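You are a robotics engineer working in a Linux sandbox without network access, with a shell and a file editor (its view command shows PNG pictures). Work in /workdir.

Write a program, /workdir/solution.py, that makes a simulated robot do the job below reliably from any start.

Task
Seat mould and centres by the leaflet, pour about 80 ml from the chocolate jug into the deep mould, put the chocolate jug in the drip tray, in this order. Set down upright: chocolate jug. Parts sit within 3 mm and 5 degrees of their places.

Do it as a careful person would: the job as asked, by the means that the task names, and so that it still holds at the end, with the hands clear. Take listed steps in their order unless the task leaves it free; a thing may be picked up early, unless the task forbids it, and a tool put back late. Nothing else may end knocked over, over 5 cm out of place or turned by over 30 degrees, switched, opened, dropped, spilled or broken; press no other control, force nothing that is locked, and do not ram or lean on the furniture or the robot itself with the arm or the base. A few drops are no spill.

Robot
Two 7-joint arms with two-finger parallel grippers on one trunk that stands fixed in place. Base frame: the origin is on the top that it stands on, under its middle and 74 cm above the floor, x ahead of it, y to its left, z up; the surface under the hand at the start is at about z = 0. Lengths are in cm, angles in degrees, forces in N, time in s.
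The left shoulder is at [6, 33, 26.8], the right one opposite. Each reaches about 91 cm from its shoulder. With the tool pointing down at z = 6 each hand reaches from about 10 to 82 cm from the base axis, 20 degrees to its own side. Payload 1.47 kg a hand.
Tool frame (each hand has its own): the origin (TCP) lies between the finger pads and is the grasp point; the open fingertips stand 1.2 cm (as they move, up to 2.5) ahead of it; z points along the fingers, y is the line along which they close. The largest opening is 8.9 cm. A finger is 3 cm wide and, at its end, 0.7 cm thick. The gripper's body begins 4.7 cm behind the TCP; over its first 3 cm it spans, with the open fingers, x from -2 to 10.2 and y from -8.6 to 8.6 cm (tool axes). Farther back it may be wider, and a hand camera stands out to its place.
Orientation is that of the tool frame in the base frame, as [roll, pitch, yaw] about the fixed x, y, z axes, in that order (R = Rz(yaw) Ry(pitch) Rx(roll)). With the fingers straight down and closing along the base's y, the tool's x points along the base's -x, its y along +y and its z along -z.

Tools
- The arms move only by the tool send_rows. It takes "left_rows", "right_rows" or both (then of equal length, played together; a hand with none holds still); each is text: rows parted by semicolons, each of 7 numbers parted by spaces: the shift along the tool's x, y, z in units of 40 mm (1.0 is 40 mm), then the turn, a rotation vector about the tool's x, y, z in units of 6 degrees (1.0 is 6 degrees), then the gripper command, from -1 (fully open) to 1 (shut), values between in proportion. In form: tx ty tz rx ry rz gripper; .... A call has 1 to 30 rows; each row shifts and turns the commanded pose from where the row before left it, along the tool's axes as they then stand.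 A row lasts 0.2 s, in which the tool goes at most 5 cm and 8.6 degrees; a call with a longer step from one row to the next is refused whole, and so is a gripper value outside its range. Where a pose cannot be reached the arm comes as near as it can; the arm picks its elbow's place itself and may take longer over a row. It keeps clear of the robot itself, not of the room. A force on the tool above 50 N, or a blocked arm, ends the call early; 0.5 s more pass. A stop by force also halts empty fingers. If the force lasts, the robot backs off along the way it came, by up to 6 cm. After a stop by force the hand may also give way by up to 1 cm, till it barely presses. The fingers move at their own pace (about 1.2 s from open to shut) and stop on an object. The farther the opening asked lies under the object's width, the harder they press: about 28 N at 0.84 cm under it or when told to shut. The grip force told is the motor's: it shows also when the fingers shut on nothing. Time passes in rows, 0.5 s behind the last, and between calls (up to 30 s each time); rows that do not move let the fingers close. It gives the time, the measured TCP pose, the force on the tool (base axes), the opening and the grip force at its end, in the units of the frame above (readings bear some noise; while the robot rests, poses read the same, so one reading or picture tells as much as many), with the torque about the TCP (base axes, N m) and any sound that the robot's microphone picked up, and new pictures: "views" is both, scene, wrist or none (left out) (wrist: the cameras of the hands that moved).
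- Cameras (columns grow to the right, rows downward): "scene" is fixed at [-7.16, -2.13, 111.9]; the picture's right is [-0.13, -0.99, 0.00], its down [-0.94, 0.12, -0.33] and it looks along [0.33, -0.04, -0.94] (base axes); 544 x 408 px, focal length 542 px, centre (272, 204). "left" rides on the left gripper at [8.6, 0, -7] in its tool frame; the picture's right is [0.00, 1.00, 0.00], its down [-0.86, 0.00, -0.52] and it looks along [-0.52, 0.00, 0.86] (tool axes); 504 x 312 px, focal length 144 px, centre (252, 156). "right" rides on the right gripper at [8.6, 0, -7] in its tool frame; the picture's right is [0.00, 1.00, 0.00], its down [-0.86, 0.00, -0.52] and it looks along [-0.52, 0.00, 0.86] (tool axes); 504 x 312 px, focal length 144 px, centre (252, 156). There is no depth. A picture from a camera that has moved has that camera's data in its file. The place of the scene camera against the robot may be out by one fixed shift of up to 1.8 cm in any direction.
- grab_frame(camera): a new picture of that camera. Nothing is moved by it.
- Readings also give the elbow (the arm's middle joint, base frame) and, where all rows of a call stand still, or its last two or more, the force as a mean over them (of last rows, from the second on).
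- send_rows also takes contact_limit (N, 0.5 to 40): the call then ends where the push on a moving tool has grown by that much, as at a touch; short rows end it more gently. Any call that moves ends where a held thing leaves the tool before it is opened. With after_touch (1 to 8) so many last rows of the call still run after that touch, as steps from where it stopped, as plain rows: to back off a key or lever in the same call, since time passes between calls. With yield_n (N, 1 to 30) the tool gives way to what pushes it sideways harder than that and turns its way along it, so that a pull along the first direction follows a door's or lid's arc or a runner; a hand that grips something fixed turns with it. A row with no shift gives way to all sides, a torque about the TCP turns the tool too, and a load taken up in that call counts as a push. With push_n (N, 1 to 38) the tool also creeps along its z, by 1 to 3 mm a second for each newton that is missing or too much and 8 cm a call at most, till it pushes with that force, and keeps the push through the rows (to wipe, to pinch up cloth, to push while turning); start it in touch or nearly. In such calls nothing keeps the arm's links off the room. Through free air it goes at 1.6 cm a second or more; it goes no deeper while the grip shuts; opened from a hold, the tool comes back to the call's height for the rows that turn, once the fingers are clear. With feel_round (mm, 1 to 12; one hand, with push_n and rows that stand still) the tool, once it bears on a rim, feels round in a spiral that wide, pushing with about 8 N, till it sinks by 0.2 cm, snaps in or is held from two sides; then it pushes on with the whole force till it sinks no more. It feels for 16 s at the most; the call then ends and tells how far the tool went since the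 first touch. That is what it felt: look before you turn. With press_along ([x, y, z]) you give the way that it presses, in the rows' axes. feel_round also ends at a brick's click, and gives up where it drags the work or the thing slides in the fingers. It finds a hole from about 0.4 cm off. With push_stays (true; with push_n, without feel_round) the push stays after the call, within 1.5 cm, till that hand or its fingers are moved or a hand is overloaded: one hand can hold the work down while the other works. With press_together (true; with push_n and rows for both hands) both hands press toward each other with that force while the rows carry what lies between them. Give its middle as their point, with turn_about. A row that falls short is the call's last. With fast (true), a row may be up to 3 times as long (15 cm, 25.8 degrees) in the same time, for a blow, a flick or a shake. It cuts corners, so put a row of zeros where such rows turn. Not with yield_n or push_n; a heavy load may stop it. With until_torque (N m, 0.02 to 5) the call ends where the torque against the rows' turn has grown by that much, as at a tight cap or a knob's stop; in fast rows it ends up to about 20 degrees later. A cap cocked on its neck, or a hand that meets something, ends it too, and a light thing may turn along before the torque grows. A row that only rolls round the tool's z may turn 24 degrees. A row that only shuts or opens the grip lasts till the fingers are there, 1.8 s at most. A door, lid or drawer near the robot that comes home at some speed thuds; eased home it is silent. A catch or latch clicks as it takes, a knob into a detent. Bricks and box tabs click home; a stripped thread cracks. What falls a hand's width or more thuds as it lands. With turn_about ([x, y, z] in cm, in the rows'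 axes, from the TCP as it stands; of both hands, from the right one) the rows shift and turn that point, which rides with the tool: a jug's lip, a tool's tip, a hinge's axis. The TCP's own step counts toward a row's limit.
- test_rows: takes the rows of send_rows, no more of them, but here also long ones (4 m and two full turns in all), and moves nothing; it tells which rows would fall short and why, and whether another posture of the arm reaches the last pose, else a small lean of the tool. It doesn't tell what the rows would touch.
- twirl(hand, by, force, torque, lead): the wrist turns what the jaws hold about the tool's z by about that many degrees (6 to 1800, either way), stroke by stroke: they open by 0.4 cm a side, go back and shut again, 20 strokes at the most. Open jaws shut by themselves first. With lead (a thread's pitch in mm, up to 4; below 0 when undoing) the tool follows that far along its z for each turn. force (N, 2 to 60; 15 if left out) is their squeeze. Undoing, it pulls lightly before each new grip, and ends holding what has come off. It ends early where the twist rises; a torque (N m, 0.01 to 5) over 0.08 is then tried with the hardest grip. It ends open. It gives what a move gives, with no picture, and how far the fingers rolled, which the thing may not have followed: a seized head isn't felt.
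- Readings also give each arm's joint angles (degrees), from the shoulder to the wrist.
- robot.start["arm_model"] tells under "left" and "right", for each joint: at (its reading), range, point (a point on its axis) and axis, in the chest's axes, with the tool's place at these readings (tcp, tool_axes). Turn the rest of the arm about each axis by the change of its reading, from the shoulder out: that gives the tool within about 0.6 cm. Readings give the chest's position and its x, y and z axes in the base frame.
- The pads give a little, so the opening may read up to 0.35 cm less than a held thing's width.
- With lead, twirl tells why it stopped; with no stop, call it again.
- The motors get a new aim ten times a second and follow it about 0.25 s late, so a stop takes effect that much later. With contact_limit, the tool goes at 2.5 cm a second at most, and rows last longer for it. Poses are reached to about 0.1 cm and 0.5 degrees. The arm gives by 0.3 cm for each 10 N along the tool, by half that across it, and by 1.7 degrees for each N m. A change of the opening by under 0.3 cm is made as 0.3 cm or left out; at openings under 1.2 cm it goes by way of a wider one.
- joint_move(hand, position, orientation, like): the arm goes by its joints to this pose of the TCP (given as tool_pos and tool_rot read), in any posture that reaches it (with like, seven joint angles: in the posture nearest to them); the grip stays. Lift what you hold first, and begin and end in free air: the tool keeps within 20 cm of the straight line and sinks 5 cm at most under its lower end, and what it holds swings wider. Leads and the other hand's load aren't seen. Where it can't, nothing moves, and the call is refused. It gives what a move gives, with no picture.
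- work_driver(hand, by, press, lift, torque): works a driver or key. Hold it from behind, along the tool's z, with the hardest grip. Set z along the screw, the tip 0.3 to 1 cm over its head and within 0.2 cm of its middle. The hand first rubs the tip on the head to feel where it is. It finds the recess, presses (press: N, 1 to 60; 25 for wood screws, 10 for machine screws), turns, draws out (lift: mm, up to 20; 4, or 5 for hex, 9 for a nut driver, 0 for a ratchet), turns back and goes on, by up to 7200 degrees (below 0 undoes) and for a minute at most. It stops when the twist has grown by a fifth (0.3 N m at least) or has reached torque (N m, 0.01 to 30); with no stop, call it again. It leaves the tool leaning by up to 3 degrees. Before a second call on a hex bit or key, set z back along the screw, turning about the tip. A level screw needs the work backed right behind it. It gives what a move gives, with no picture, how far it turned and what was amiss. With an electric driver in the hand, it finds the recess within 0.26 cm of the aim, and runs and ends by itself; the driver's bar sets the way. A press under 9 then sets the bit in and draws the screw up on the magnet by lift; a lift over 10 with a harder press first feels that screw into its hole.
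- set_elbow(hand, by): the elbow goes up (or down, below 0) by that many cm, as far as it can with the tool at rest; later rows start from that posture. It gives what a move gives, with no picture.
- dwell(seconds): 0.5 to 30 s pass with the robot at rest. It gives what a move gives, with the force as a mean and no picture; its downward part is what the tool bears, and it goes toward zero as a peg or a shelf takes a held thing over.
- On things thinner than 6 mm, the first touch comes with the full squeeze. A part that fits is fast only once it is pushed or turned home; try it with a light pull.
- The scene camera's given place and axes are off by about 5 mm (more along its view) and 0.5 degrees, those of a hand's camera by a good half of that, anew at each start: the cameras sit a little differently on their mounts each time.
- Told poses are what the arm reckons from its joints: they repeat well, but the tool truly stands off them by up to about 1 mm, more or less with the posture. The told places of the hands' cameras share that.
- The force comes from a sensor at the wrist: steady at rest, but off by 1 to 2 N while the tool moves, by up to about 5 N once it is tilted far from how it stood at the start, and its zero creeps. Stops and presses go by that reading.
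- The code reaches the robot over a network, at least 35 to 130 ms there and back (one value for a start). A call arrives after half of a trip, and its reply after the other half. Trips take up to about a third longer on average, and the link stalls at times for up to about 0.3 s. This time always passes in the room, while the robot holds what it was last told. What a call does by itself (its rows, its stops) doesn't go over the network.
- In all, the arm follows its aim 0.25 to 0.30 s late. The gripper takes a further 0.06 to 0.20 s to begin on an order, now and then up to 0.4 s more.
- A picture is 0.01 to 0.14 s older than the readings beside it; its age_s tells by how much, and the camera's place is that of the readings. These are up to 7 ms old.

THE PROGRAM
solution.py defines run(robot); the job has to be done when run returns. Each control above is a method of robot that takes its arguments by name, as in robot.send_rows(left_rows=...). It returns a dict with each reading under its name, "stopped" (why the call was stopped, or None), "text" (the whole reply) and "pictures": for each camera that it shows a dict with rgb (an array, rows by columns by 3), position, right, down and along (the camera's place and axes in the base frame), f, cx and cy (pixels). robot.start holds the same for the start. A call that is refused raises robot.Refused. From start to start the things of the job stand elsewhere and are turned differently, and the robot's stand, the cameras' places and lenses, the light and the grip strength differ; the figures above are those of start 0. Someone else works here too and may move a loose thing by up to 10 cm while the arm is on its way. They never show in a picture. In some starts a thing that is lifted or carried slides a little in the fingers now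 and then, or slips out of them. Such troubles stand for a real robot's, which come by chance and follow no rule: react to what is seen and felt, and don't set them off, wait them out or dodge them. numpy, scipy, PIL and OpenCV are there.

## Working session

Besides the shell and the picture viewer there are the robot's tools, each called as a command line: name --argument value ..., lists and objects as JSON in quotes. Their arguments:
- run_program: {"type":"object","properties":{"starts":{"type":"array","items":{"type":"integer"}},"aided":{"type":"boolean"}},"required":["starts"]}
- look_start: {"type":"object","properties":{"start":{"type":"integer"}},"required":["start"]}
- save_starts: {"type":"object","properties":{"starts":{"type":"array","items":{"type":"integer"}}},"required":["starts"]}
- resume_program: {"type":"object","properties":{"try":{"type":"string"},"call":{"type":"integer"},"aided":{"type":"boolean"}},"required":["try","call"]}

Start 0 reads:
t: 0.0
left_tool_pos: [36.15, 15.03, 32.29]
left_tool_rot: [179.8, -0.3, 180.0]
left_contact_force: [0.0, 0.0, 0.0]
left_wrist_torque: [0.0, 0.0, 0.0]
left_opening: 8.89
left_grasp_force: 0.1
left_joint angles: [54.3, -26.3, -18.6, 125.0, -8.2, 80.6, -141.1]
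left_elbow: [2.39, 40.88, 55.27]
right_tool_pos: [34.06, -19.34, 40.9]
right_tool_rot: [180.0, 0.0, 179.9]
right_contact_force: [0.0, 0.0, 0.0]
right_wrist_torque: [0.0, 0.0, 0.0]
right_opening: 8.89
right_grasp_force: 0.0
right_joint angles: [65.3, -34.1, -25.1, 114.0, -13.9, 97.4, -137.6]
right_elbow: [2.81, -45.3, 53.69]
chest position: [0.02, -0.0, 26.8]
chest axes: [[1.0, -0.0004, 0.0], [0.0004, 1.0, 0.0], [0.0, 0.0, 1.0]]
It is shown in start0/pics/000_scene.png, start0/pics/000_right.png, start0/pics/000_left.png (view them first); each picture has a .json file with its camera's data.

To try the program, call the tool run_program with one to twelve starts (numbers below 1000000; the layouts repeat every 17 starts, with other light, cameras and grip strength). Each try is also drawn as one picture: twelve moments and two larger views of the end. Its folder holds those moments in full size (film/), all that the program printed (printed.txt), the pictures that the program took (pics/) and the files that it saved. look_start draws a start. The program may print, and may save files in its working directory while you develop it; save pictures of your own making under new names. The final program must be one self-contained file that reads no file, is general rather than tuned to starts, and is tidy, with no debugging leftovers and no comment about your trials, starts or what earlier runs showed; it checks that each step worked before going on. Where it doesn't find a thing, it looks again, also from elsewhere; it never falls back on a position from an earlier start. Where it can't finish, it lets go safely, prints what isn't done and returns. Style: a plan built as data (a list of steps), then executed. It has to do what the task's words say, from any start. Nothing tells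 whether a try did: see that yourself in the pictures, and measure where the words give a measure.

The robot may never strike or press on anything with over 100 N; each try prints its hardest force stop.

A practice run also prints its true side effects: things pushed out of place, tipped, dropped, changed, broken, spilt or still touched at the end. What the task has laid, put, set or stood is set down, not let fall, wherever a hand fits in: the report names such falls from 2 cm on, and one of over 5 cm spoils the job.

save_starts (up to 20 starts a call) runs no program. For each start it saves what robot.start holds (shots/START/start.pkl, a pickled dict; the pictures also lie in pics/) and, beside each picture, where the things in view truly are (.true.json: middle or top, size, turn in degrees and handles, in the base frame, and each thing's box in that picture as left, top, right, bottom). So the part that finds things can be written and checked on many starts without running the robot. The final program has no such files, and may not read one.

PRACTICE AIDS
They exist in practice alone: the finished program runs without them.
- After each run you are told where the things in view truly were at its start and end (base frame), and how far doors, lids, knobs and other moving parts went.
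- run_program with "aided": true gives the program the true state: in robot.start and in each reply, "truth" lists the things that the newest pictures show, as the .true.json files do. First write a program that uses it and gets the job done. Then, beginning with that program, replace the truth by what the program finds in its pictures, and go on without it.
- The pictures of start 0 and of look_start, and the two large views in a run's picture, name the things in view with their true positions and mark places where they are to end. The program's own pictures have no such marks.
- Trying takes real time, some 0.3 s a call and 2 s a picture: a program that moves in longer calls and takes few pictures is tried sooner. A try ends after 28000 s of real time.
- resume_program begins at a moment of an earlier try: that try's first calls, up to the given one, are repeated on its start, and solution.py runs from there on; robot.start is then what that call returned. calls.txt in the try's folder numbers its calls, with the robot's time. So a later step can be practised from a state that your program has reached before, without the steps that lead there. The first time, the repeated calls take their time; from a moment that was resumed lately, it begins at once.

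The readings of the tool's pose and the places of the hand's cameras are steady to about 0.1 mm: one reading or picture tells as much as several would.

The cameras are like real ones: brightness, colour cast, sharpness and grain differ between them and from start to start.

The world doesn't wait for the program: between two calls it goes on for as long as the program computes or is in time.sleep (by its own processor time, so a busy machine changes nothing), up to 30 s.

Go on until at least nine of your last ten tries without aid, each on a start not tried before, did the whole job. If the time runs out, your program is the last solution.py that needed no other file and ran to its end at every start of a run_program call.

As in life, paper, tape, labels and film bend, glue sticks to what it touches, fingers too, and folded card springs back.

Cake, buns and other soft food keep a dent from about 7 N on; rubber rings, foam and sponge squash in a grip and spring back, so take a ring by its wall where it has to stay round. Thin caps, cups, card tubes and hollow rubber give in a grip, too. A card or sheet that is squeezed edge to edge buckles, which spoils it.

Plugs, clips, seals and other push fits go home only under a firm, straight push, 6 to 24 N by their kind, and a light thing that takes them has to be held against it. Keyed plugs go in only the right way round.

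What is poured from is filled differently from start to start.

```bash
cd /workdir; ls -laR . | head -50; cat start0/pics/*.json; nproc; free -g; python3 -V; pip list 2>/dev/null
```

```text
.:
total 16
drwxr-xr-x  4 agent agent 4096 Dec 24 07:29 .
drwxr-xr-x 22 root  root  4096 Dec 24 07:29 ..
drwxr-xr-x  2 agent agent 4096 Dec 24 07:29 pics
drwxr-xr-x  3 agent agent 4096 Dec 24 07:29 start0

./pics:
total 8
drwxr-xr-x 2 agent agent 4096 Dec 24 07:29 .
drwxr-xr-x 4 agent agent 4096 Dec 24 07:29 ..

./start0:
total 12
drwxr-xr-x 3 agent agent 4096 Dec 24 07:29 .
drwxr-xr-x 4 agent agent 4096 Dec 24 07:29 ..
drwxr-xr-x 2 agent agent 4096 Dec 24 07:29 pics

./start0/pics:
total 880
drwxr-xr-x 2 agent agent   4096 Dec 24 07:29 .
drwxr-xr-x 3 agent agent   4096 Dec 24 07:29 ..
-rw-r--r-- 1 agent agent    191 Jan  1  1970 000_left.json
-rw-r--r-- 1 agent agent 265741 Jan  1  1970 000_left.png
-rw-r--r-- 1 agent agent    194 Jan  1  1970 000_right.json
-rw-r--r-- 1 agent agent 231681 Jan  1  1970 000_right.png
-rw-r--r-- 1 agent agent    195 Jan  1  1970 000_scene.json
-rw-r--r-- 1 agent agent 379816 Jan  1  1970 000_scene.png
{"position": [27.56, 15.01, 39.38], "right": [0.0019, 1.0, 0.004], "down": [0.8579, -0.0037, 0.5139], "along": [0.5139, 0.0024, -0.8579], "f": 143.5, "cx": 252.0, "cy": 156.0, "age_s": 0.036}{"position": [25.46, -19.38, 47.92], "right": [0.0022, 1.0, 0.0007], "down": [0.8551, -0.0021, 0.5186], "along": [0.5186, -0.0005, -0.8551], "f": 143.5, "cx": 252.0, "cy": 156.0, "age_s": 0.044}{"position": [-7.16, -2.13, 111.9], "right": [-0.1275, -0.9918, 0.0], "down": [-0.9364, 0.1204, -0.3296], "along": [0.3269, -0.042, -0.9441], "f": 542.2, "cx": 272.0, "cy": 204.0, "age_s": 0.047}2
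               total        used        free      shared  buff/cache   available
Mem:               3           0           3           0           0           3
Swap:              0           0           0
Python 3.13.15
```

View /workdir/start0/pics/000_scene.png

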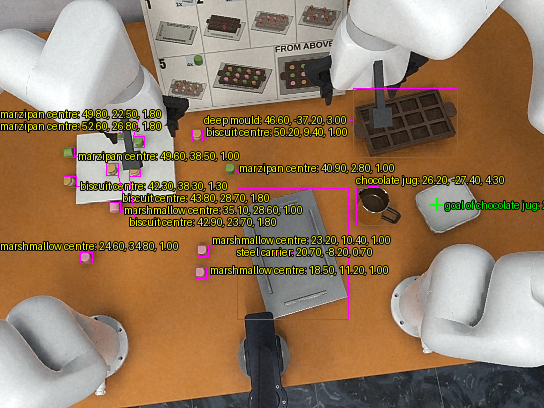

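View /workdir/start0/pics/000_left.png

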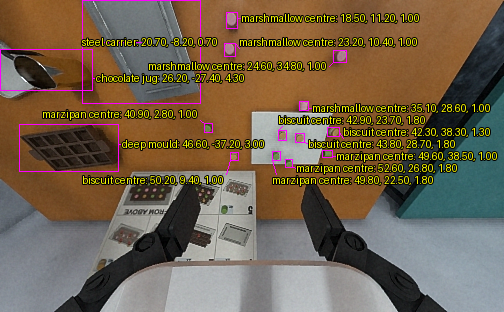

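View /workdir/start0/pics/000_right.png

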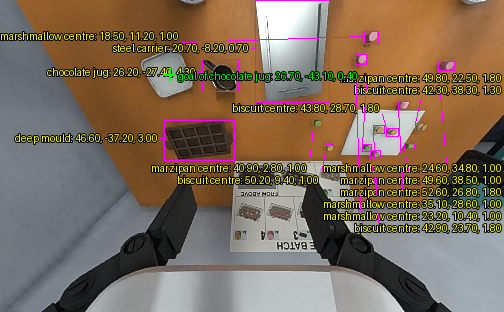

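save_starts --starts '[0,1,2,3,4,5,6,7,8,9,10,11,12,13,14,15,16]'

```text
shots/0: start.pkl, pics/000_scene.true.json, pics/000_right.true.json, pics/000_left.true.json
shots/1: start.pkl, pics/000_scene.true.json, pics/000_right.true.json, pics/000_left.true.json
shots/2: start.pkl, pics/000_scene.true.json, pics/000_right.true.json, pics/000_left.true.json
shots/3: start.pkl, pics/000_scene.true.json, pics/000_right.true.json, pics/000_left.true.json
shots/4: start.pkl, pics/000_scene.true.json, pics/000_right.true.json, pics/000_left.true.json
shots/5: start.pkl, pics/000_scene.true.json, pics/000_right.true.json, pics/000_left.true.json
shots/6: start.pkl, pics/000_scene.true.json, pics/000_right.true.json, pics/000_left.true.json
shots/7: start.pkl, pics/000_scene.true.json, pics/000_right.true.json, pics/000_left.true.json
shots/8: start.pkl, pics/000_scene.true.json, pics/000_right.true.json, pics/000_left.true.json
shots/9: start.pkl, pics/000_scene.true.json, pics/000_right.true.json, pics/000_left.true.json
shots/10: start.pkl, pics/000_scene.true.json, pics/000_right.true.json, pics/000_left.true.json
shots/11: start.pkl, pics/000_scene.true.json, pics/000_right.true.json, pics/000_left.true.json
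shots/12: start.pkl, pics/000_scene.true.json, pics/000_right.true.json, pics/000_left.true.json
shots/13: start.pkl, pics/000_scene.true.json, pics/000_right.true.json, pics/000_left.true.json
shots/14: start.pkl, pics/000_scene.true.json, pics/000_right.true.json, pics/000_left.true.json
shots/15: start.pkl, pics/000_scene.true.json, pics/000_right.true.json, pics/000_left.true.json
shots/16: start.pkl, pics/000_scene.true.json, pics/000_right.true.json, pics/000_left.true.json
```

```bash
cd /workdir; mkdir -p dev; cat > dev/mont.py <<'E'
import sys,cv2,numpy as np
def mont(files,cols,scale=1,out='/tmp/m.png'):
    ims=[cv2.imread(f) if isinstance(f,str) else f for f in files]
    if scale!=1: ims=[cv2.resize(i,None,fx=scale,fy=scale,interpolation=cv2.INTER_CUBIC) for i in ims]
    h=max(i.shape[0] for i in ims); w=max(i.shape[1] for i in ims)
    rows=(len(ims)+cols-1)//cols
    M=np.zeros((rows*h,cols*w,3),np.uint8)
    for k,i in enumerate(ims):
        M[k//cols*h:k//cols*h+i.shape[0],k%cols*w:k%cols*w+i.shape[1]]=i
    cv2.imwrite(out,M)
if __name__=='__main__':
    mont(sys.argv[4:],int(sys.argv[1]),float(sys.argv[2]),sys.argv[3])
E
python3 dev/mont.py 3 1 /tmp/a.png shots/{0,1,2,3,4,5,6,7,8}/pics/000_scene.png; python3 dev/mont.py 3 1 /tmp/b.png shots/{9,10,11,12,13,14,15,16}/pics/000_scene.png; python3 dev/mont.py 1 3 /tmp/c.png shots/0/pics/000_scene.png
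python3 -c "
import pickle
s=pickle.load(open('shots/0/start.pkl','rb'))
for k,v in s.items():
    if k!='pictures': print(k,':',v)
print({k:list(v.keys()) for k,v in s['pictures'].items()})
"
```

```text
stopped : None
text : t: 0.0
left_tool_pos: [36.15, 15.03, 32.29]
left_tool_rot: [179.8, -0.3, 180.0]
left_contact_force: [0.0, 0.0, 0.0]
left_wrist_torque: [0.0, 0.0, 0.0]
left_opening: 8.89
left_grasp_force: 0.1
left_joint angles: [54.3, -26.3, -18.6, 125.0, -8.2, 80.6, -141.1]
left_elbow: [2.39, 40.88, 55.27]
right_tool_pos: [34.06, -19.34, 40.9]
right_tool_rot: [180.0, 0.0, 179.9]
right_contact_force: [0.0, 0.0, 0.0]
right_wrist_torque: [0.0, 0.0, 0.0]
right_opening: 8.89
right_grasp_force: 0.0
right_joint angles: [65.3, -34.1, -25.1, 114.0, -13.9, 97.4, -137.6]
right_elbow: [2.81, -45.3, 53.69]
chest position: [0.02, -0.0, 26.8]
chest axes: [[1.0, -0.0004, 0.0], [0.0004, 1.0, 0.0], [0.0, 0.0, 1.0]]
t : 0.0
left_tool_pos : [36.15, 15.03, 32.29]
left_tool_rot : [179.8, -0.3, 180.0]
left_contact_force : [0.0, 0.0, 0.0]
left_wrist_torque : [0.0, 0.0, 0.0]
left_opening : 8.89
left_grasp_force : 0.1
left_joint angles : [54.3, -26.3, -18.6, 125.0, -8.2, 80.6, -141.1]
left_elbow : [2.39, 40.88, 55.27]
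right_tool_pos : [34.06, -19.34, 40.9]
right_tool_rot : [180.0, 0.0, 179.9]
right_contact_force : [0.0, 0.0, 0.0]
right_wrist_torque : [0.0, 0.0, 0.0]
right_opening : 8.89
right_grasp_force : 0.0
right_joint angles : [65.3, -34.1, -25.1, 114.0, -13.9, 97.4, -137.6]
right_elbow : [2.81, -45.3, 53.69]
chest position : [0.02, -0.0, 26.8]
chest axes : [[1.0, -0.0004, 0.0], [0.0004, 1.0, 0.0], [0.0, 0.0, 1.0]]
arm_model : {'left': {'at': [54.26, -26.29, -18.57, 124.97, -8.17, 80.57, -141.13], 'range': [[-175.0, 175.0], [-116.0, 118.0], [-175.0, 175.0], [-3.0, 181.0], [-175.0, 175.0], [-95.0, 178.0], [-175.0, 175.0]], 'point': [[6.0, 33.0, 0.0], [6.0, 33.0, 0.0], [-1.58, 43.53, 26.27], [2.38, 40.89, 28.48], [30.36, 19.74, 30.22], [30.36, 19.74, 30.22], [36.22, 15.0, 20.47]], 'axis': [[0.0, 0.0, -1.0], [0.8117, 0.5841, 0.0], [0.2587, -0.3595, -0.8966], [0.6026, 0.7855, -0.1411], [-0.767, 0.6188, 0.1698], [0.6278, 0.7784, -0.001], [0.0054, -0.0031, 1.0]], 'slides': [False, False, False, False, False, False, False], 'tcp': [36.14, 15.04, 5.49], 'tool_axes': [[-1.0, 0.0004, 0.0054], [0.0004, 1.0, 0.0031], [-0.0054, 0.0031, -1.0]]}, 'right': {'at': [65.3, -34.14, -25.08, 113.96, -13.89, 97.38, -137.65], 'range': [[-175.0, 175.0], [-116.0, 118.0], [-175.0, 175.0], [-3.0, 181.0], [-175.0, 175.0], [-95.0, 178.0], [-175.0, 175.0]], 'point': [[6.0, -33.0, 0.0], [6.0, -33.0, 0.0], [-0.87, -47.94, 24.25], [2.79, -45.29, 26.92], [28.45, -24.45, 38.78], [28.45, -24.45, 38.78], [34.07, -19.34, 29.08]], 'axis': [[0.0, 0.0, 1.0], [-0.9085, 0.4179, 0.0], [-0.2345, -0.5099, 0.8277], [-0.6763, 0.6972, 0.2379], [0.7334, 0.6676, 0.1284], [-0.6732, 0.7395, -0.0002], [0.0001, -0.0001, -1.0]], 'slides': [False, False, False, False, False, False, False], 'tcp': [34.07, -19.34, 14.1], 'tool_axes': [[-1.0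, 0.0007, -0.0001], [0.0007, 1.0, -0.0001], [0.0001, -0.0001, -1.0]]}}
{'scene': ['position', 'right', 'down', 'along', 'f', 'cx', 'cy', 'age_s', 'rgb'], 'right': ['position', 'right', 'down', 'along', 'f', 'cx', 'cy', 'age_s', 'rgb'], 'left': ['position', 'right', 'down', 'along', 'f', 'cx', 'cy', 'age_s', 'rgb']}
```

View /tmp/a.png

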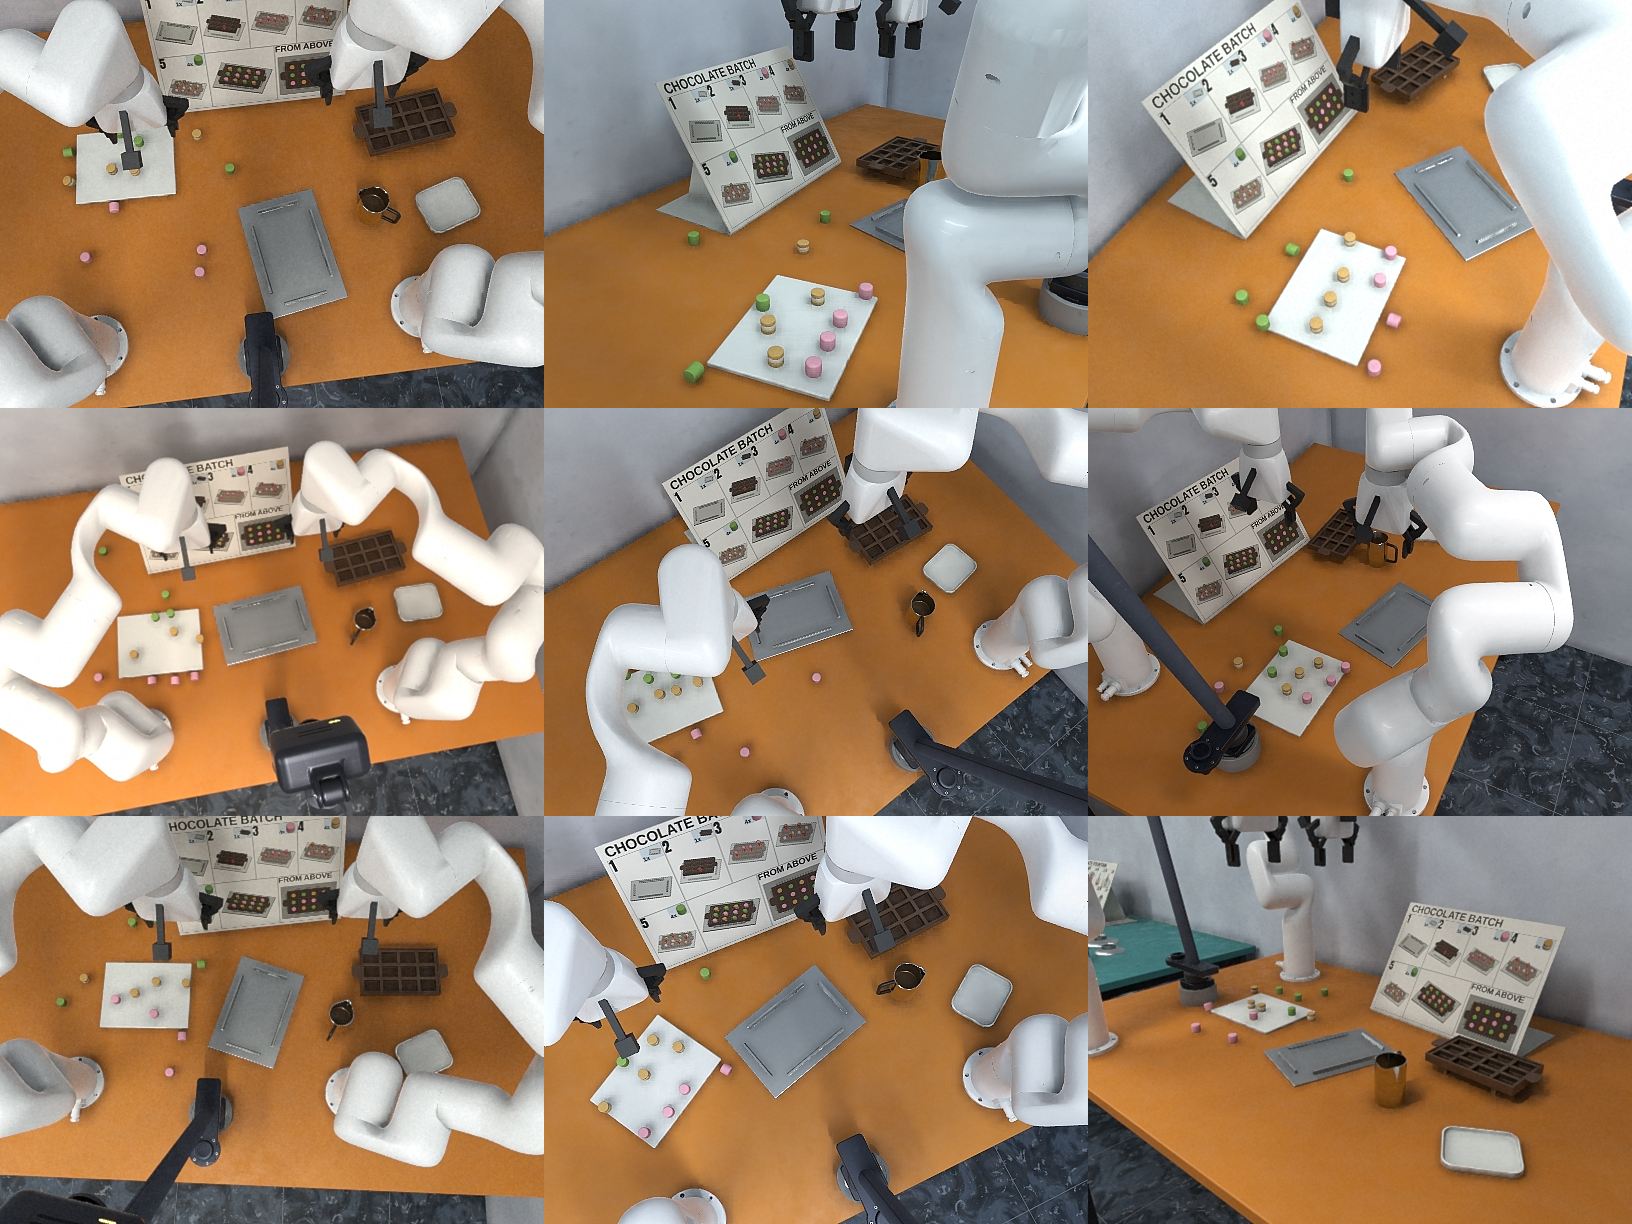

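View /tmp/b.png

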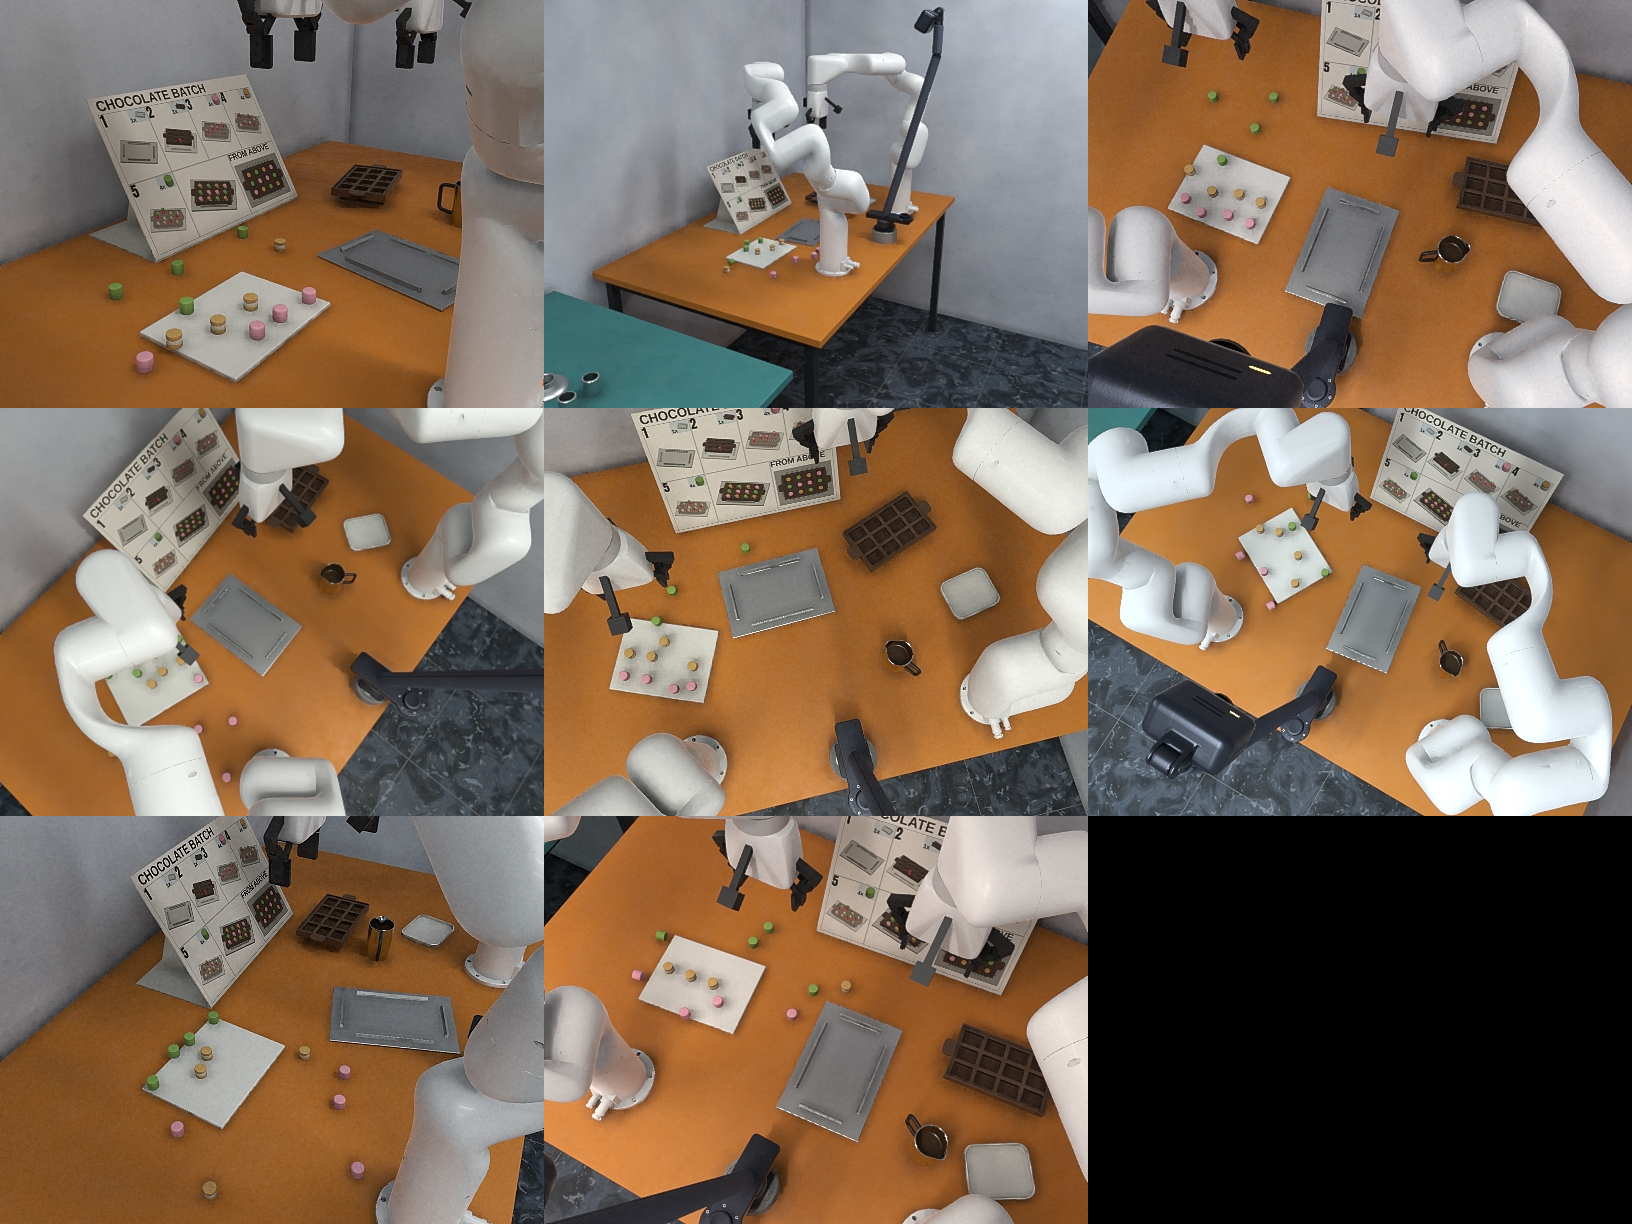

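View /tmp/c.png

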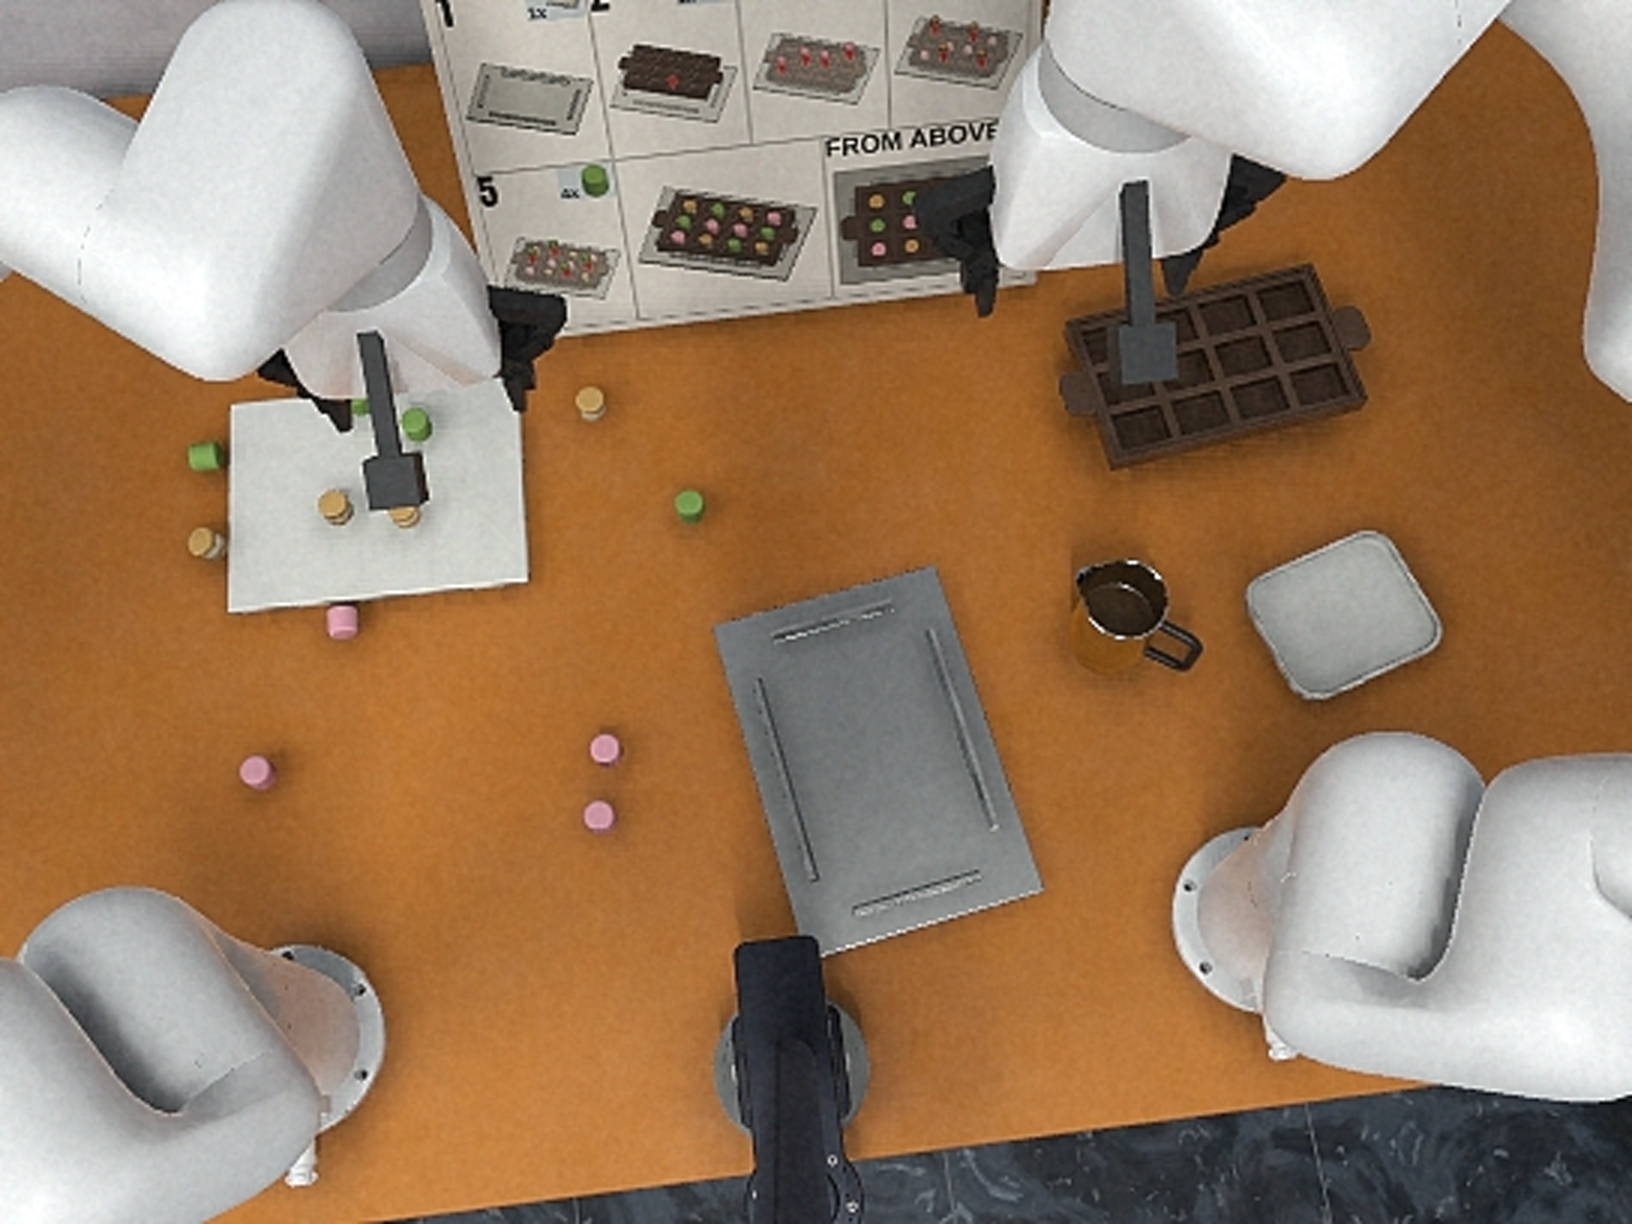

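```bash
cd /workdir; cat > dev/tab.py <<'E'
import json,sys,pickle
def truth(s):
    T={}
    for c in ['scene','left','right']:
        for t in json.load(open(f'shots/{s}/pics/000_{c}.true.json'))['things']:
            T[(t['name'],tuple(t.get('centre',t.get('top'))))]=t
    return list(T.values())
if __name__=='__main__':
  for s in sys.argv[1:]:
    st=pickle.load(open(f'shots/{s}/start.pkl','rb'))
    print('---',s,'L',st['left_tool_pos'],'R',st['right_tool_pos'],'chest',st['chest position'],st['chest axes'][0], 'f',st['pictures']['left']['f'],st['pictures']['right']['f'])
    T=truth(s)
    for t in T:
        if 'centre' not in t['name']: print('  ',t['name'],t.get('centre',t.get('top')),t['size'],t['yaw'],t.get('tilt'),t.get('foot_top_z'), [k for k in t if k not in('name','centre','top','size','yaw','tilt','foot_top_z','box')])
    print('  ',' '.join(f"{t['name'][:4]}({t['centre'][0]:.0f},{t['centre'][1]:.0f},{t['centre'][2]}{',T%d'%t['tilt'] if t['tilt'] else ''})" for t in T if 'centre' in t['name']), set(tuple(t['size']) for t in T if 'centre' in t['name']))
E
python3 dev/tab.py $(seq 0 16)
```

```text
--- 0 L [36.15, 15.03, 32.29] R [34.06, -19.34, 40.9] chest [0.02, -0.0, 26.8] [1.0, -0.0004, 0.0] f 143.5 143.5
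   steel carrier [20.7, -8.2, 0.7] [25.0, 17.0, 1.4] 9.0 0 [0.0, 1.4] []
   deep mould [46.6, -37.2, 3.0] [23.8, 12.0, 1.9] -82.0 0 [2.0, 3.9] []
   chocolate jug [26.2, -27.4, 4.3] [9.2, 5.7, 8.5] -128.0 0 [0.0, 8.5] []
   drip tray [26.7, -43.1, 0.4] [11.4, 9.4] -73.0 None None []
   mars(25,35,1.0) bisc(42,38,1.3,T21) marz(50,38,1.0,T90) bisc(44,29,1.8) marz(53,27,1.8) mars(35,29,1.0,T90) mars(23,10,1.0) marz(50,22,1.8) bisc(43,24,1.8) marz(41,3,1.0) bisc(50,9,1.0) mars(18,11,1.0) {(2.1, 2.0, 2.0)}
--- 1 L [37.16, 12.34, 36.41] R [42.32, -18.72, 31.22] chest [0.01, 0.02, 26.8] [1.0, -0.0004, 0.0] f 143.5 143.5
   steel carrier [27.8, -8.6, 0.7] [25.0, 17.0, 1.4] 170.0 0 [0.0, 1.4] []
   deep mould [48.8, -34.1, 3.0] [23.8, 12.0, 1.9] -89.0 0 [2.0, 3.9] []
   chocolate jug [35.2, -27.1, 4.3] [9.2, 5.7, 8.5] -128.0 0 [0.0, 8.5] []
   drip tray [27.4, -47.9, 0.4] [11.4, 9.4] -114.0 None None []
   mars(23,34,1.8) bisc(28,35,1.8) marz(35,43,1.0,T90) bisc(33,31,1.8) marz(60,20,1.0) mars(24,29,1.8) mars(26,24,1.8) marz(37,28,1.8) bisc(31,22,1.8) marz(46,-1,1.0) bisc(43,10,1.0) mars(26,16,1.8) {(2.1, 2.0, 2.0)}
--- 2 L [38.98, 25.02, 38.53] R [38.42, -7.56, 36.57] chest [-0.01, -0.0, 26.79] [1.0, -0.0004, 0.0] f 143.5 143.5
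   steel carrier [27.9, 4.9, 0.7] [25.0, 17.0, 1.4] 144.0 0 [0.0, 1.4] []
   deep mould [50.8, -27.2, 3.0] [23.8, 12.0, 1.9] -107.0 0 [2.0, 3.9] []
   chocolate jug [21.4, -17.0, 4.3] [9.2, 5.7, 8.5] 179.0 0 [0.0, 8.5] []
   drip tray [29.9, -35.8, 0.4] [11.4, 9.4] -54.0 None None []
   mars(29,44,1.0) bisc(40,42,1.8) marz(48,46,1.8) bisc(40,37,1.8) marz(54,43,1.0) mars(30,36,1.0,T90) mars(35,30,1.8) marz(52,31,1.0,T90) bisc(41,32,1.8) marz(51,10,1.0) bisc(43,25,1.8) mars(35,24,1.8) {(2.1, 2.0, 2.0)}
--- 3 L [36.61, 13.89, 38.1] R [36.84, -13.09, 36.01] chest [0.01, -0.0, 26.81] [1.0, 0.0, 0.0] f 143.5 143.5
   steel carrier [29.5, -1.2, 0.7] [25.0, 17.0, 1.4] 95.0 0 [0.0, 1.4] []
   deep mould [42.9, -31.8, 3.0] [23.8, 12.0, 1.9] -84.0 0 [2.0, 3.9] []
   chocolate jug [22.5, -25.3, 4.3] [9.2, 5.7, 8.5] 140.0 0 [0.0, 8.5] []
   drip tray [28.4, -43.7, 0.4] [11.4, 9.4] -91.0 None None []
   mars(22,44,1.0) bisc(29,48,1.0) marz(58,40,1.0) bisc(27,34,1.8) marz(36,27,1.8) mars(19,30,1.0,T90) mars(18,24,1.0,T90) marz(36,23,1.8) bisc(31,23,1.8) marz(42,24,1.0) bisc(28,16,1.8) mars(18,19,1.0,T90) {(2.1, 2.0, 2.0)}
--- 4 L [33.56, 20.14, 34.6] R [37.28, -11.91, 38.03] chest [-0.01, -0.0, 26.81] [1.0, -0.0004, 0.0] f 143.5 143.5
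   steel carrier [41.8, 2.7, 0.7] [25.0, 17.0, 1.4] -107.0 0 [0.0, 1.4] []
   deep mould [45.9, -30.5, 3.0] [23.8, 12.0, 1.9] -94.0 0 [2.0, 3.9] []
   chocolate jug [22.1, -20.4, 4.3] [9.2, 5.7, 8.5] 140.0 0 [0.0, 8.5] []
   drip tray [28.4, -36.9, 0.4] [11.4, 9.4] -82.0 None None []
   mars(29,45,1.0) bisc(44,46,1.8) marz(52,44,1.8) bisc(44,39,1.8) marz(48,40,1.8) mars(21,31,1.0) mars(31,37,1.0,T90) marz(46,34,1.8) bisc(42,36,1.8) marz(46,30,1.8) bisc(41,31,1.8) mars(26,8,1.0) {(2.1, 2.0, 2.0)}
--- 5 L [37.46, 11.44, 31.53] R [35.84, -15.71, 33.91] chest [-0.01, -0.0, 26.79] [1.0, -0.0002, 0.0] f 143.5 143.5
   steel carrier [48.0, -14.9, 0.7] [25.0, 17.0, 1.4] -15.0 0 [0.0, 1.4] []
   deep mould [71.7, 12.5, 3.0] [23.8, 12.0, 1.9] -1.0 0 [2.0, 3.9] []
   chocolate jug [67.4, -2.4, 4.3] [9.2, 5.7, 8.5] -94.0 0 [0.0, 8.5] []
   drip tray [87.8, -7.9, 0.4] [11.4, 9.4] 17.0 None None []
   mars(11,12,1.0) bisc(19,12,1.0) marz(1,9,1.0) bisc(17,-2,1.8) marz(20,4,1.8) mars(17,-7,1.8) mars(23,-10,1.8) marz(32,10,1.0) bisc(22,-2,1.8) marz(26,5,1.8) bisc(27,-5,1.8) mars(28,-11,1.8) {(2.1, 2.0, 2.0)}
--- 6 L [31.89, 3.31, 39.34] R [35.93, -29.2, 34.54] chest [0.0, 0.01, 26.79] [1.0, -0.0004, 0.0] f 143.5 143.5
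   steel carrier [25.6, -9.4, 0.7] [25.0, 17.0, 1.4] 163.0 0 [0.0, 1.4] []
   deep mould [36.3, -44.3, 3.0] [23.8, 12.0, 1.9] -88.0 0 [2.0, 3.9] []
   chocolate jug [22.0, -28.6, 4.3] [9.2, 5.7, 8.5] 154.0 0 [0.0, 8.5] []
   drip tray [15.8, -50.5, 0.4] [11.4, 9.4] -63.0 None None []
   mars(27,26,1.8) bisc(32,34,1.0) marz(26,40,1.0) bisc(29,21,1.8) marz(48,24,1.0) mars(9,11,1.0) mars(24,16,1.8) marz(49,18,1.0) bisc(32,16,1.8) marz(37,5,1.0,T90) bisc(32,9,1.8) mars(18,9,1.0,T90) {(2.1, 2.0, 2.0)}
--- 7 L [39.54, 23.98, 31.55] R [36.98, -12.83, 36.37] chest [0.0, -0.0, 26.81] [1.0, -0.0004, 0.0] f 143.5 143.5
   steel carrier [32.6, -0.7, 0.7] [25.0, 17.0, 1.4] -75.0 0 [0.0, 1.4] []
   deep mould [45.8, -30.9, 3.0] [23.8, 12.0, 1.9] -86.0 0 [2.0, 3.9] []
   chocolate jug [31.2, -23.3, 4.3] [9.2, 5.7, 8.5] 82.0 0 [0.0, 8.5] []
   drip tray [22.4, -39.6, 0.4] [11.4, 9.4] -56.0 None None []
   mars(26,35,1.8) bisc(34,41,1.8) marz(55,39,1.0) bisc(37,31,1.8) marz(41,34,1.8) mars(27,30,1.8) mars(30,25,1.8) marz(54,27,1.0) bisc(42,27,1.8) marz(52,12,1.0) bisc(39,23,1.8) mars(31,16,1.0,T90) {(2.1, 2.0, 2.0)}
--- 8 L [34.11, 19.11, 38.23] R [38.36, -7.9, 40.5] chest [0.02, 0.01, 26.79] [1.0, -0.0002, 0.0] f 143.5 143.5
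   steel carrier [50.8, -1.1, 0.7] [25.0, 17.0, 1.4] -110.0 0 [0.0, 1.4] []
   deep mould [79.9, 11.4, 3.0] [23.8, 12.0, 1.9] -5.0 0 [2.0, 3.9] []
   chocolate jug [70.6, -6.1, 4.3] [9.2, 5.7, 8.5] 108.0 0 [0.0, 8.5] []
   drip tray [90.9, -11.1, 0.4] [11.4, 9.4] 29.0 None None []
   mars(9,-3,1.3,T21) bisc(7,14,1.0) marz(13,18,1.0) bisc(17,4,1.8) marz(24,25,1.0) mars(18,-13,1.0) mars(24,-0,1.8) marz(21,17,1.0) bisc(21,5,1.8) marz(29,8,1.8) bisc(34,10,1.0) mars(29,-11,1.0) {(2.1, 2.0, 2.0)}
--- 9 L [38.67, 25.39, 36.04] R [36.65, -13.76, 32.39] chest [-0.0, 0.02, 26.79] [1.0, -0.0004, 0.0] f 143.5 143.5
   steel carrier [28.2, 4.2, 0.7] [25.0, 17.0, 1.4] 169.0 0 [0.0, 1.4] []
   deep mould [50.2, -25.6, 3.0] [23.8, 12.0, 1.9] -77.0 0 [2.0, 3.9] []
   chocolate jug [27.6, -20.6, 4.3] [9.2, 5.7, 8.5] -1.0 0 [0.0, 8.5] []
   drip tray [27.6, -37.4, 0.4] [11.4, 9.4] -56.0 None None []
   mars(42,49,1.0) bisc(42,44,1.8) marz(59,40,1.0) bisc(40,39,1.8) marz(47,38,1.8) mars(35,37,1.8) mars(35,31,1.8) marz(58,29,1.0) bisc(40,31,1.8) marz(58,11,1.0) bisc(49,12,1.0) mars(34,25,1.8) {(2.1, 2.0, 2.0)}
--- 10 L [37.0, 27.79, 40.8] R [31.9, -3.34, 40.9] chest [0.01, 0.02, 26.8] [1.0, -0.0004, 0.0] f 143.5 143.5
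   steel carrier [30.2, 7.7, 0.7] [25.0, 17.0, 1.4] -87.0 0 [0.0, 1.4] []
   deep mould [41.5, -31.1, 3.0] [23.8, 12.0, 1.9] -92.0 0 [2.0, 3.9] []
   chocolate jug [23.0, -18.2, 4.3] [9.2, 5.7, 8.5] -90.0 0 [0.0, 8.5] []
   drip tray [24.9, -35.6, 0.4] [11.4, 9.4] -87.0 None None []
   mars(21,49,1.0) bisc(38,53,1.0) marz(40,47,1.0,T90) bisc(35,37,1.8) marz(41,36,1.8) mars(16,28,1.0) mars(20,35,1.0) marz(43,32,1.8) bisc(32,31,1.8) marz(40,28,1.8) bisc(32,25,1.8) mars(17,24,1.0) {(2.1, 2.0, 2.0)}
--- 11 L [36.91, 27.92, 41.24] R [31.87, -3.43, 39.94] chest [0.0, 0.01, 26.81] [1.0, -0.0004, 0.0] f 143.5 143.5
   steel carrier [20.7, 3.4, 0.7] [25.0, 17.0, 1.4] -5.0 0 [0.0, 1.4] []
   deep mould [41.7, -27.4, 3.0] [23.8, 12.0, 1.9] -89.0 0 [2.0, 3.9] []
   chocolate jug [23.5, -16.6, 4.3] [9.2, 5.7, 8.5] 111.0 0 [0.0, 8.5] []
   drip tray [20.1, -36.3, 0.4] [11.4, 9.4] -95.0 None None []
   mars(23,40,1.8) bisc(29,41,1.8) marz(49,43,1.0) bisc(26,34,1.8) marz(33,35,1.8) mars(20,35,1.8) mars(21,29,1.8) marz(52,29,1.0) bisc(26,29,1.8) marz(43,31,1.0) bisc(26,24,1.8) mars(21,24,1.8) {(2.1, 2.0, 2.0)}
--- 12 L [38.61, 25.54, 33.4] R [38.78, -5.26, 35.36] chest [0.0, -0.0, 26.79] [1.0, -0.0004, 0.0] f 143.5 143.5
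   steel carrier [35.7, 7.8, 0.7] [25.0, 17.0, 1.4] 2.0 0 [0.0, 1.4] []
   deep mould [48.8, -29.3, 3.0] [23.8, 12.0, 1.9] -84.0 0 [2.0, 3.9] []
   chocolate jug [23.3, -16.2, 4.3] [9.2, 5.7, 8.5] -139.0 0 [0.0, 8.5] []
   drip tray [26.2, -34.4, 0.4] [11.4, 9.4] -129.0 None None []
   mars(14,40,1.0) bisc(39,53,1.0) marz(53,41,1.8) bisc(43,35,1.8) marz(48,36,1.8) mars(22,29,1.0) mars(27,36,1.0) marz(48,30,1.8) bisc(43,31,1.8) marz(46,23,1.8) bisc(42,26,1.8) mars(35,27,1.8) {(2.1, 2.0, 2.0)}
--- 13 L [34.94, 30.27, 37.85] R [52.66, -8.91, 36.23] chest [-0.01, -0.01, 26.82] [1.0, -0.0004, 0.0] f 143.5 143.5
   steel carrier [41.1, 8.4, 0.7] [25.0, 17.0, 1.4] -88.0 0 [0.0, 1.4] []
   deep mould [49.1, -21.6, 3.0] [23.8, 12.0, 1.9] -68.0 0 [2.0, 3.9] []
   chocolate jug [17.3, -15.8, 4.3] [9.2, 5.7, 8.5] -144.0 0 [0.0, 8.5] []
   drip tray [30.1, -36.5, 0.4] [11.4, 9.4] -79.0 None None []
   mars(29,46,1.8) bisc(34,44,1.8) marz(54,44,1.0) bisc(32,39,1.8) marz(40,37,1.8) mars(27,41,1.8) mars(23,35,1.8) marz(47,32,1.0) bisc(35,36,1.8) marz(54,13,1.0) bisc(28,30,1.8) mars(23,31,1.8) {(2.1, 2.0, 2.0)}
--- 14 L [36.63, 13.94, 33.41] R [36.45, -14.24, 32.06] chest [-0.0, 0.01, 26.81] [1.0, -0.0004, 0.0] f 143.5 143.5
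   steel carrier [26.2, -2.4, 0.7] [25.0, 17.0, 1.4] 7.0 0 [0.0, 1.4] []
   deep mould [46.1, -28.0, 3.0] [23.8, 12.0, 1.9] -99.0 0 [2.0, 3.9] []
   chocolate jug [24.9, -23.4, 4.3] [9.2, 5.7, 8.5] 47.0 0 [0.0, 8.5] []
   drip tray [21.5, -42.2, 0.4] [11.4, 9.4] -62.0 None None []
   mars(38,44,1.0) bisc(32,36,1.8) marz(52,34,1.0) bisc(34,32,1.8) marz(37,29,1.8) mars(23,38,1.0,T90) mars(22,29,1.8) marz(48,29,1.0) bisc(31,24,1.8) marz(30,15,1.8) bisc(24,20,1.8) mars(16,23,1.0,T90) {(2.1, 2.0, 2.0)}
--- 15 L [38.0, 9.51, 37.25] R [34.23, -19.05, 35.31] chest [0.01, 0.0, 26.79] [1.0, -0.0004, 0.0] f 143.5 143.5
   steel carrier [21.8, -6.8, 0.7] [25.0, 17.0, 1.4] -161.0 0 [0.0, 1.4] []
   deep mould [45.1, -33.0, 3.0] [23.8, 12.0, 1.9] -90.0 0 [2.0, 3.9] []
   chocolate jug [31.3, -25.5, 4.3] [9.2, 5.7, 8.5] 106.0 0 [0.0, 8.5] []
   drip tray [23.2, -42.2, 0.4] [11.4, 9.4] -103.0 None None []
   mars(45,36,1.0) bisc(35,43,1.0) marz(54,30,1.8) bisc(48,24,1.8) marz(55,22,1.8) mars(16,30,1.0) mars(25,12,1.0) marz(54,18,1.8) bisc(50,20,1.8) marz(54,11,1.8) bisc(34,11,1.0) mars(24,19,1.0) {(2.1, 2.0, 2.0)}
--- 16 L [36.55, 14.03, 36.91] R [36.95, -12.98, 38.66] chest [0.02, -0.02, 26.81] [1.0, -0.0004, 0.0] f 143.5 143.5
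   steel carrier [28.1, -4.0, 0.7] [25.0, 17.0, 1.4] 4.0 0 [0.0, 1.4] []
   deep mould [41.4, -31.9, 3.0] [23.8, 12.0, 1.9] -86.0 0 [2.0, 3.9] []
   chocolate jug [21.5, -23.4, 4.3] [9.2, 5.7, 8.5] 59.0 0 [0.0, 8.5] []
   drip tray [23.5, -38.7, 0.4] [11.4, 9.4] -61.0 None None []
   mars(26,43,1.0,T90) bisc(30,38,1.8) marz(37,45,1.0,T90) bisc(31,33,1.8) marz(45,26,1.0) mars(23,29,1.8) mars(28,25,1.8) marz(50,25,1.0) bisc(32,28,1.8) marz(40,9,1.0) bisc(44,3,1.0) mars(33,10,1.0) {(2.1, 2.0, 2.0)}
```

look_start --start 8

```text
t: 0.0
left_tool_pos: [34.11, 19.11, 38.23]
left_tool_rot: [-180.0, 0.0, 179.8]
left_contact_force: [0.0, 0.0, 0.0]
left_wrist_torque: [0.0, 0.0, 0.0]
left_opening: 8.88
left_grasp_force: 0.0
left_joint angles: [15.4, -30.9, 7.5, 119.7, 3.8, 91.0, -158.2]
left_elbow: [-4.41, 35.1, 54.61]
right_tool_pos: [38.36, -7.9, 40.5]
right_tool_rot: [180.0, 0.0, 179.9]
right_contact_force: [0.0, 0.0, 0.0]
right_wrist_torque: [0.0, 0.0, 0.0]
right_opening: 8.88
right_grasp_force: 0.0
right_joint angles: [38.9, -11.5, -1.0, 100.0, -0.2, 91.5, -142.0]
right_elbow: [5.51, -33.5, 56.61]
chest position: [0.02, 0.01, 26.79]
chest axes: [[1.0, -0.0002, 0.0], [0.0002, 1.0, 0.0], [0.0, 0.0, 1.0]]
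pictures: runs/002_start8/pics/000_scene.png, runs/002_start8/pics/000_right.png, runs/002_start8/pics/000_left.png
```

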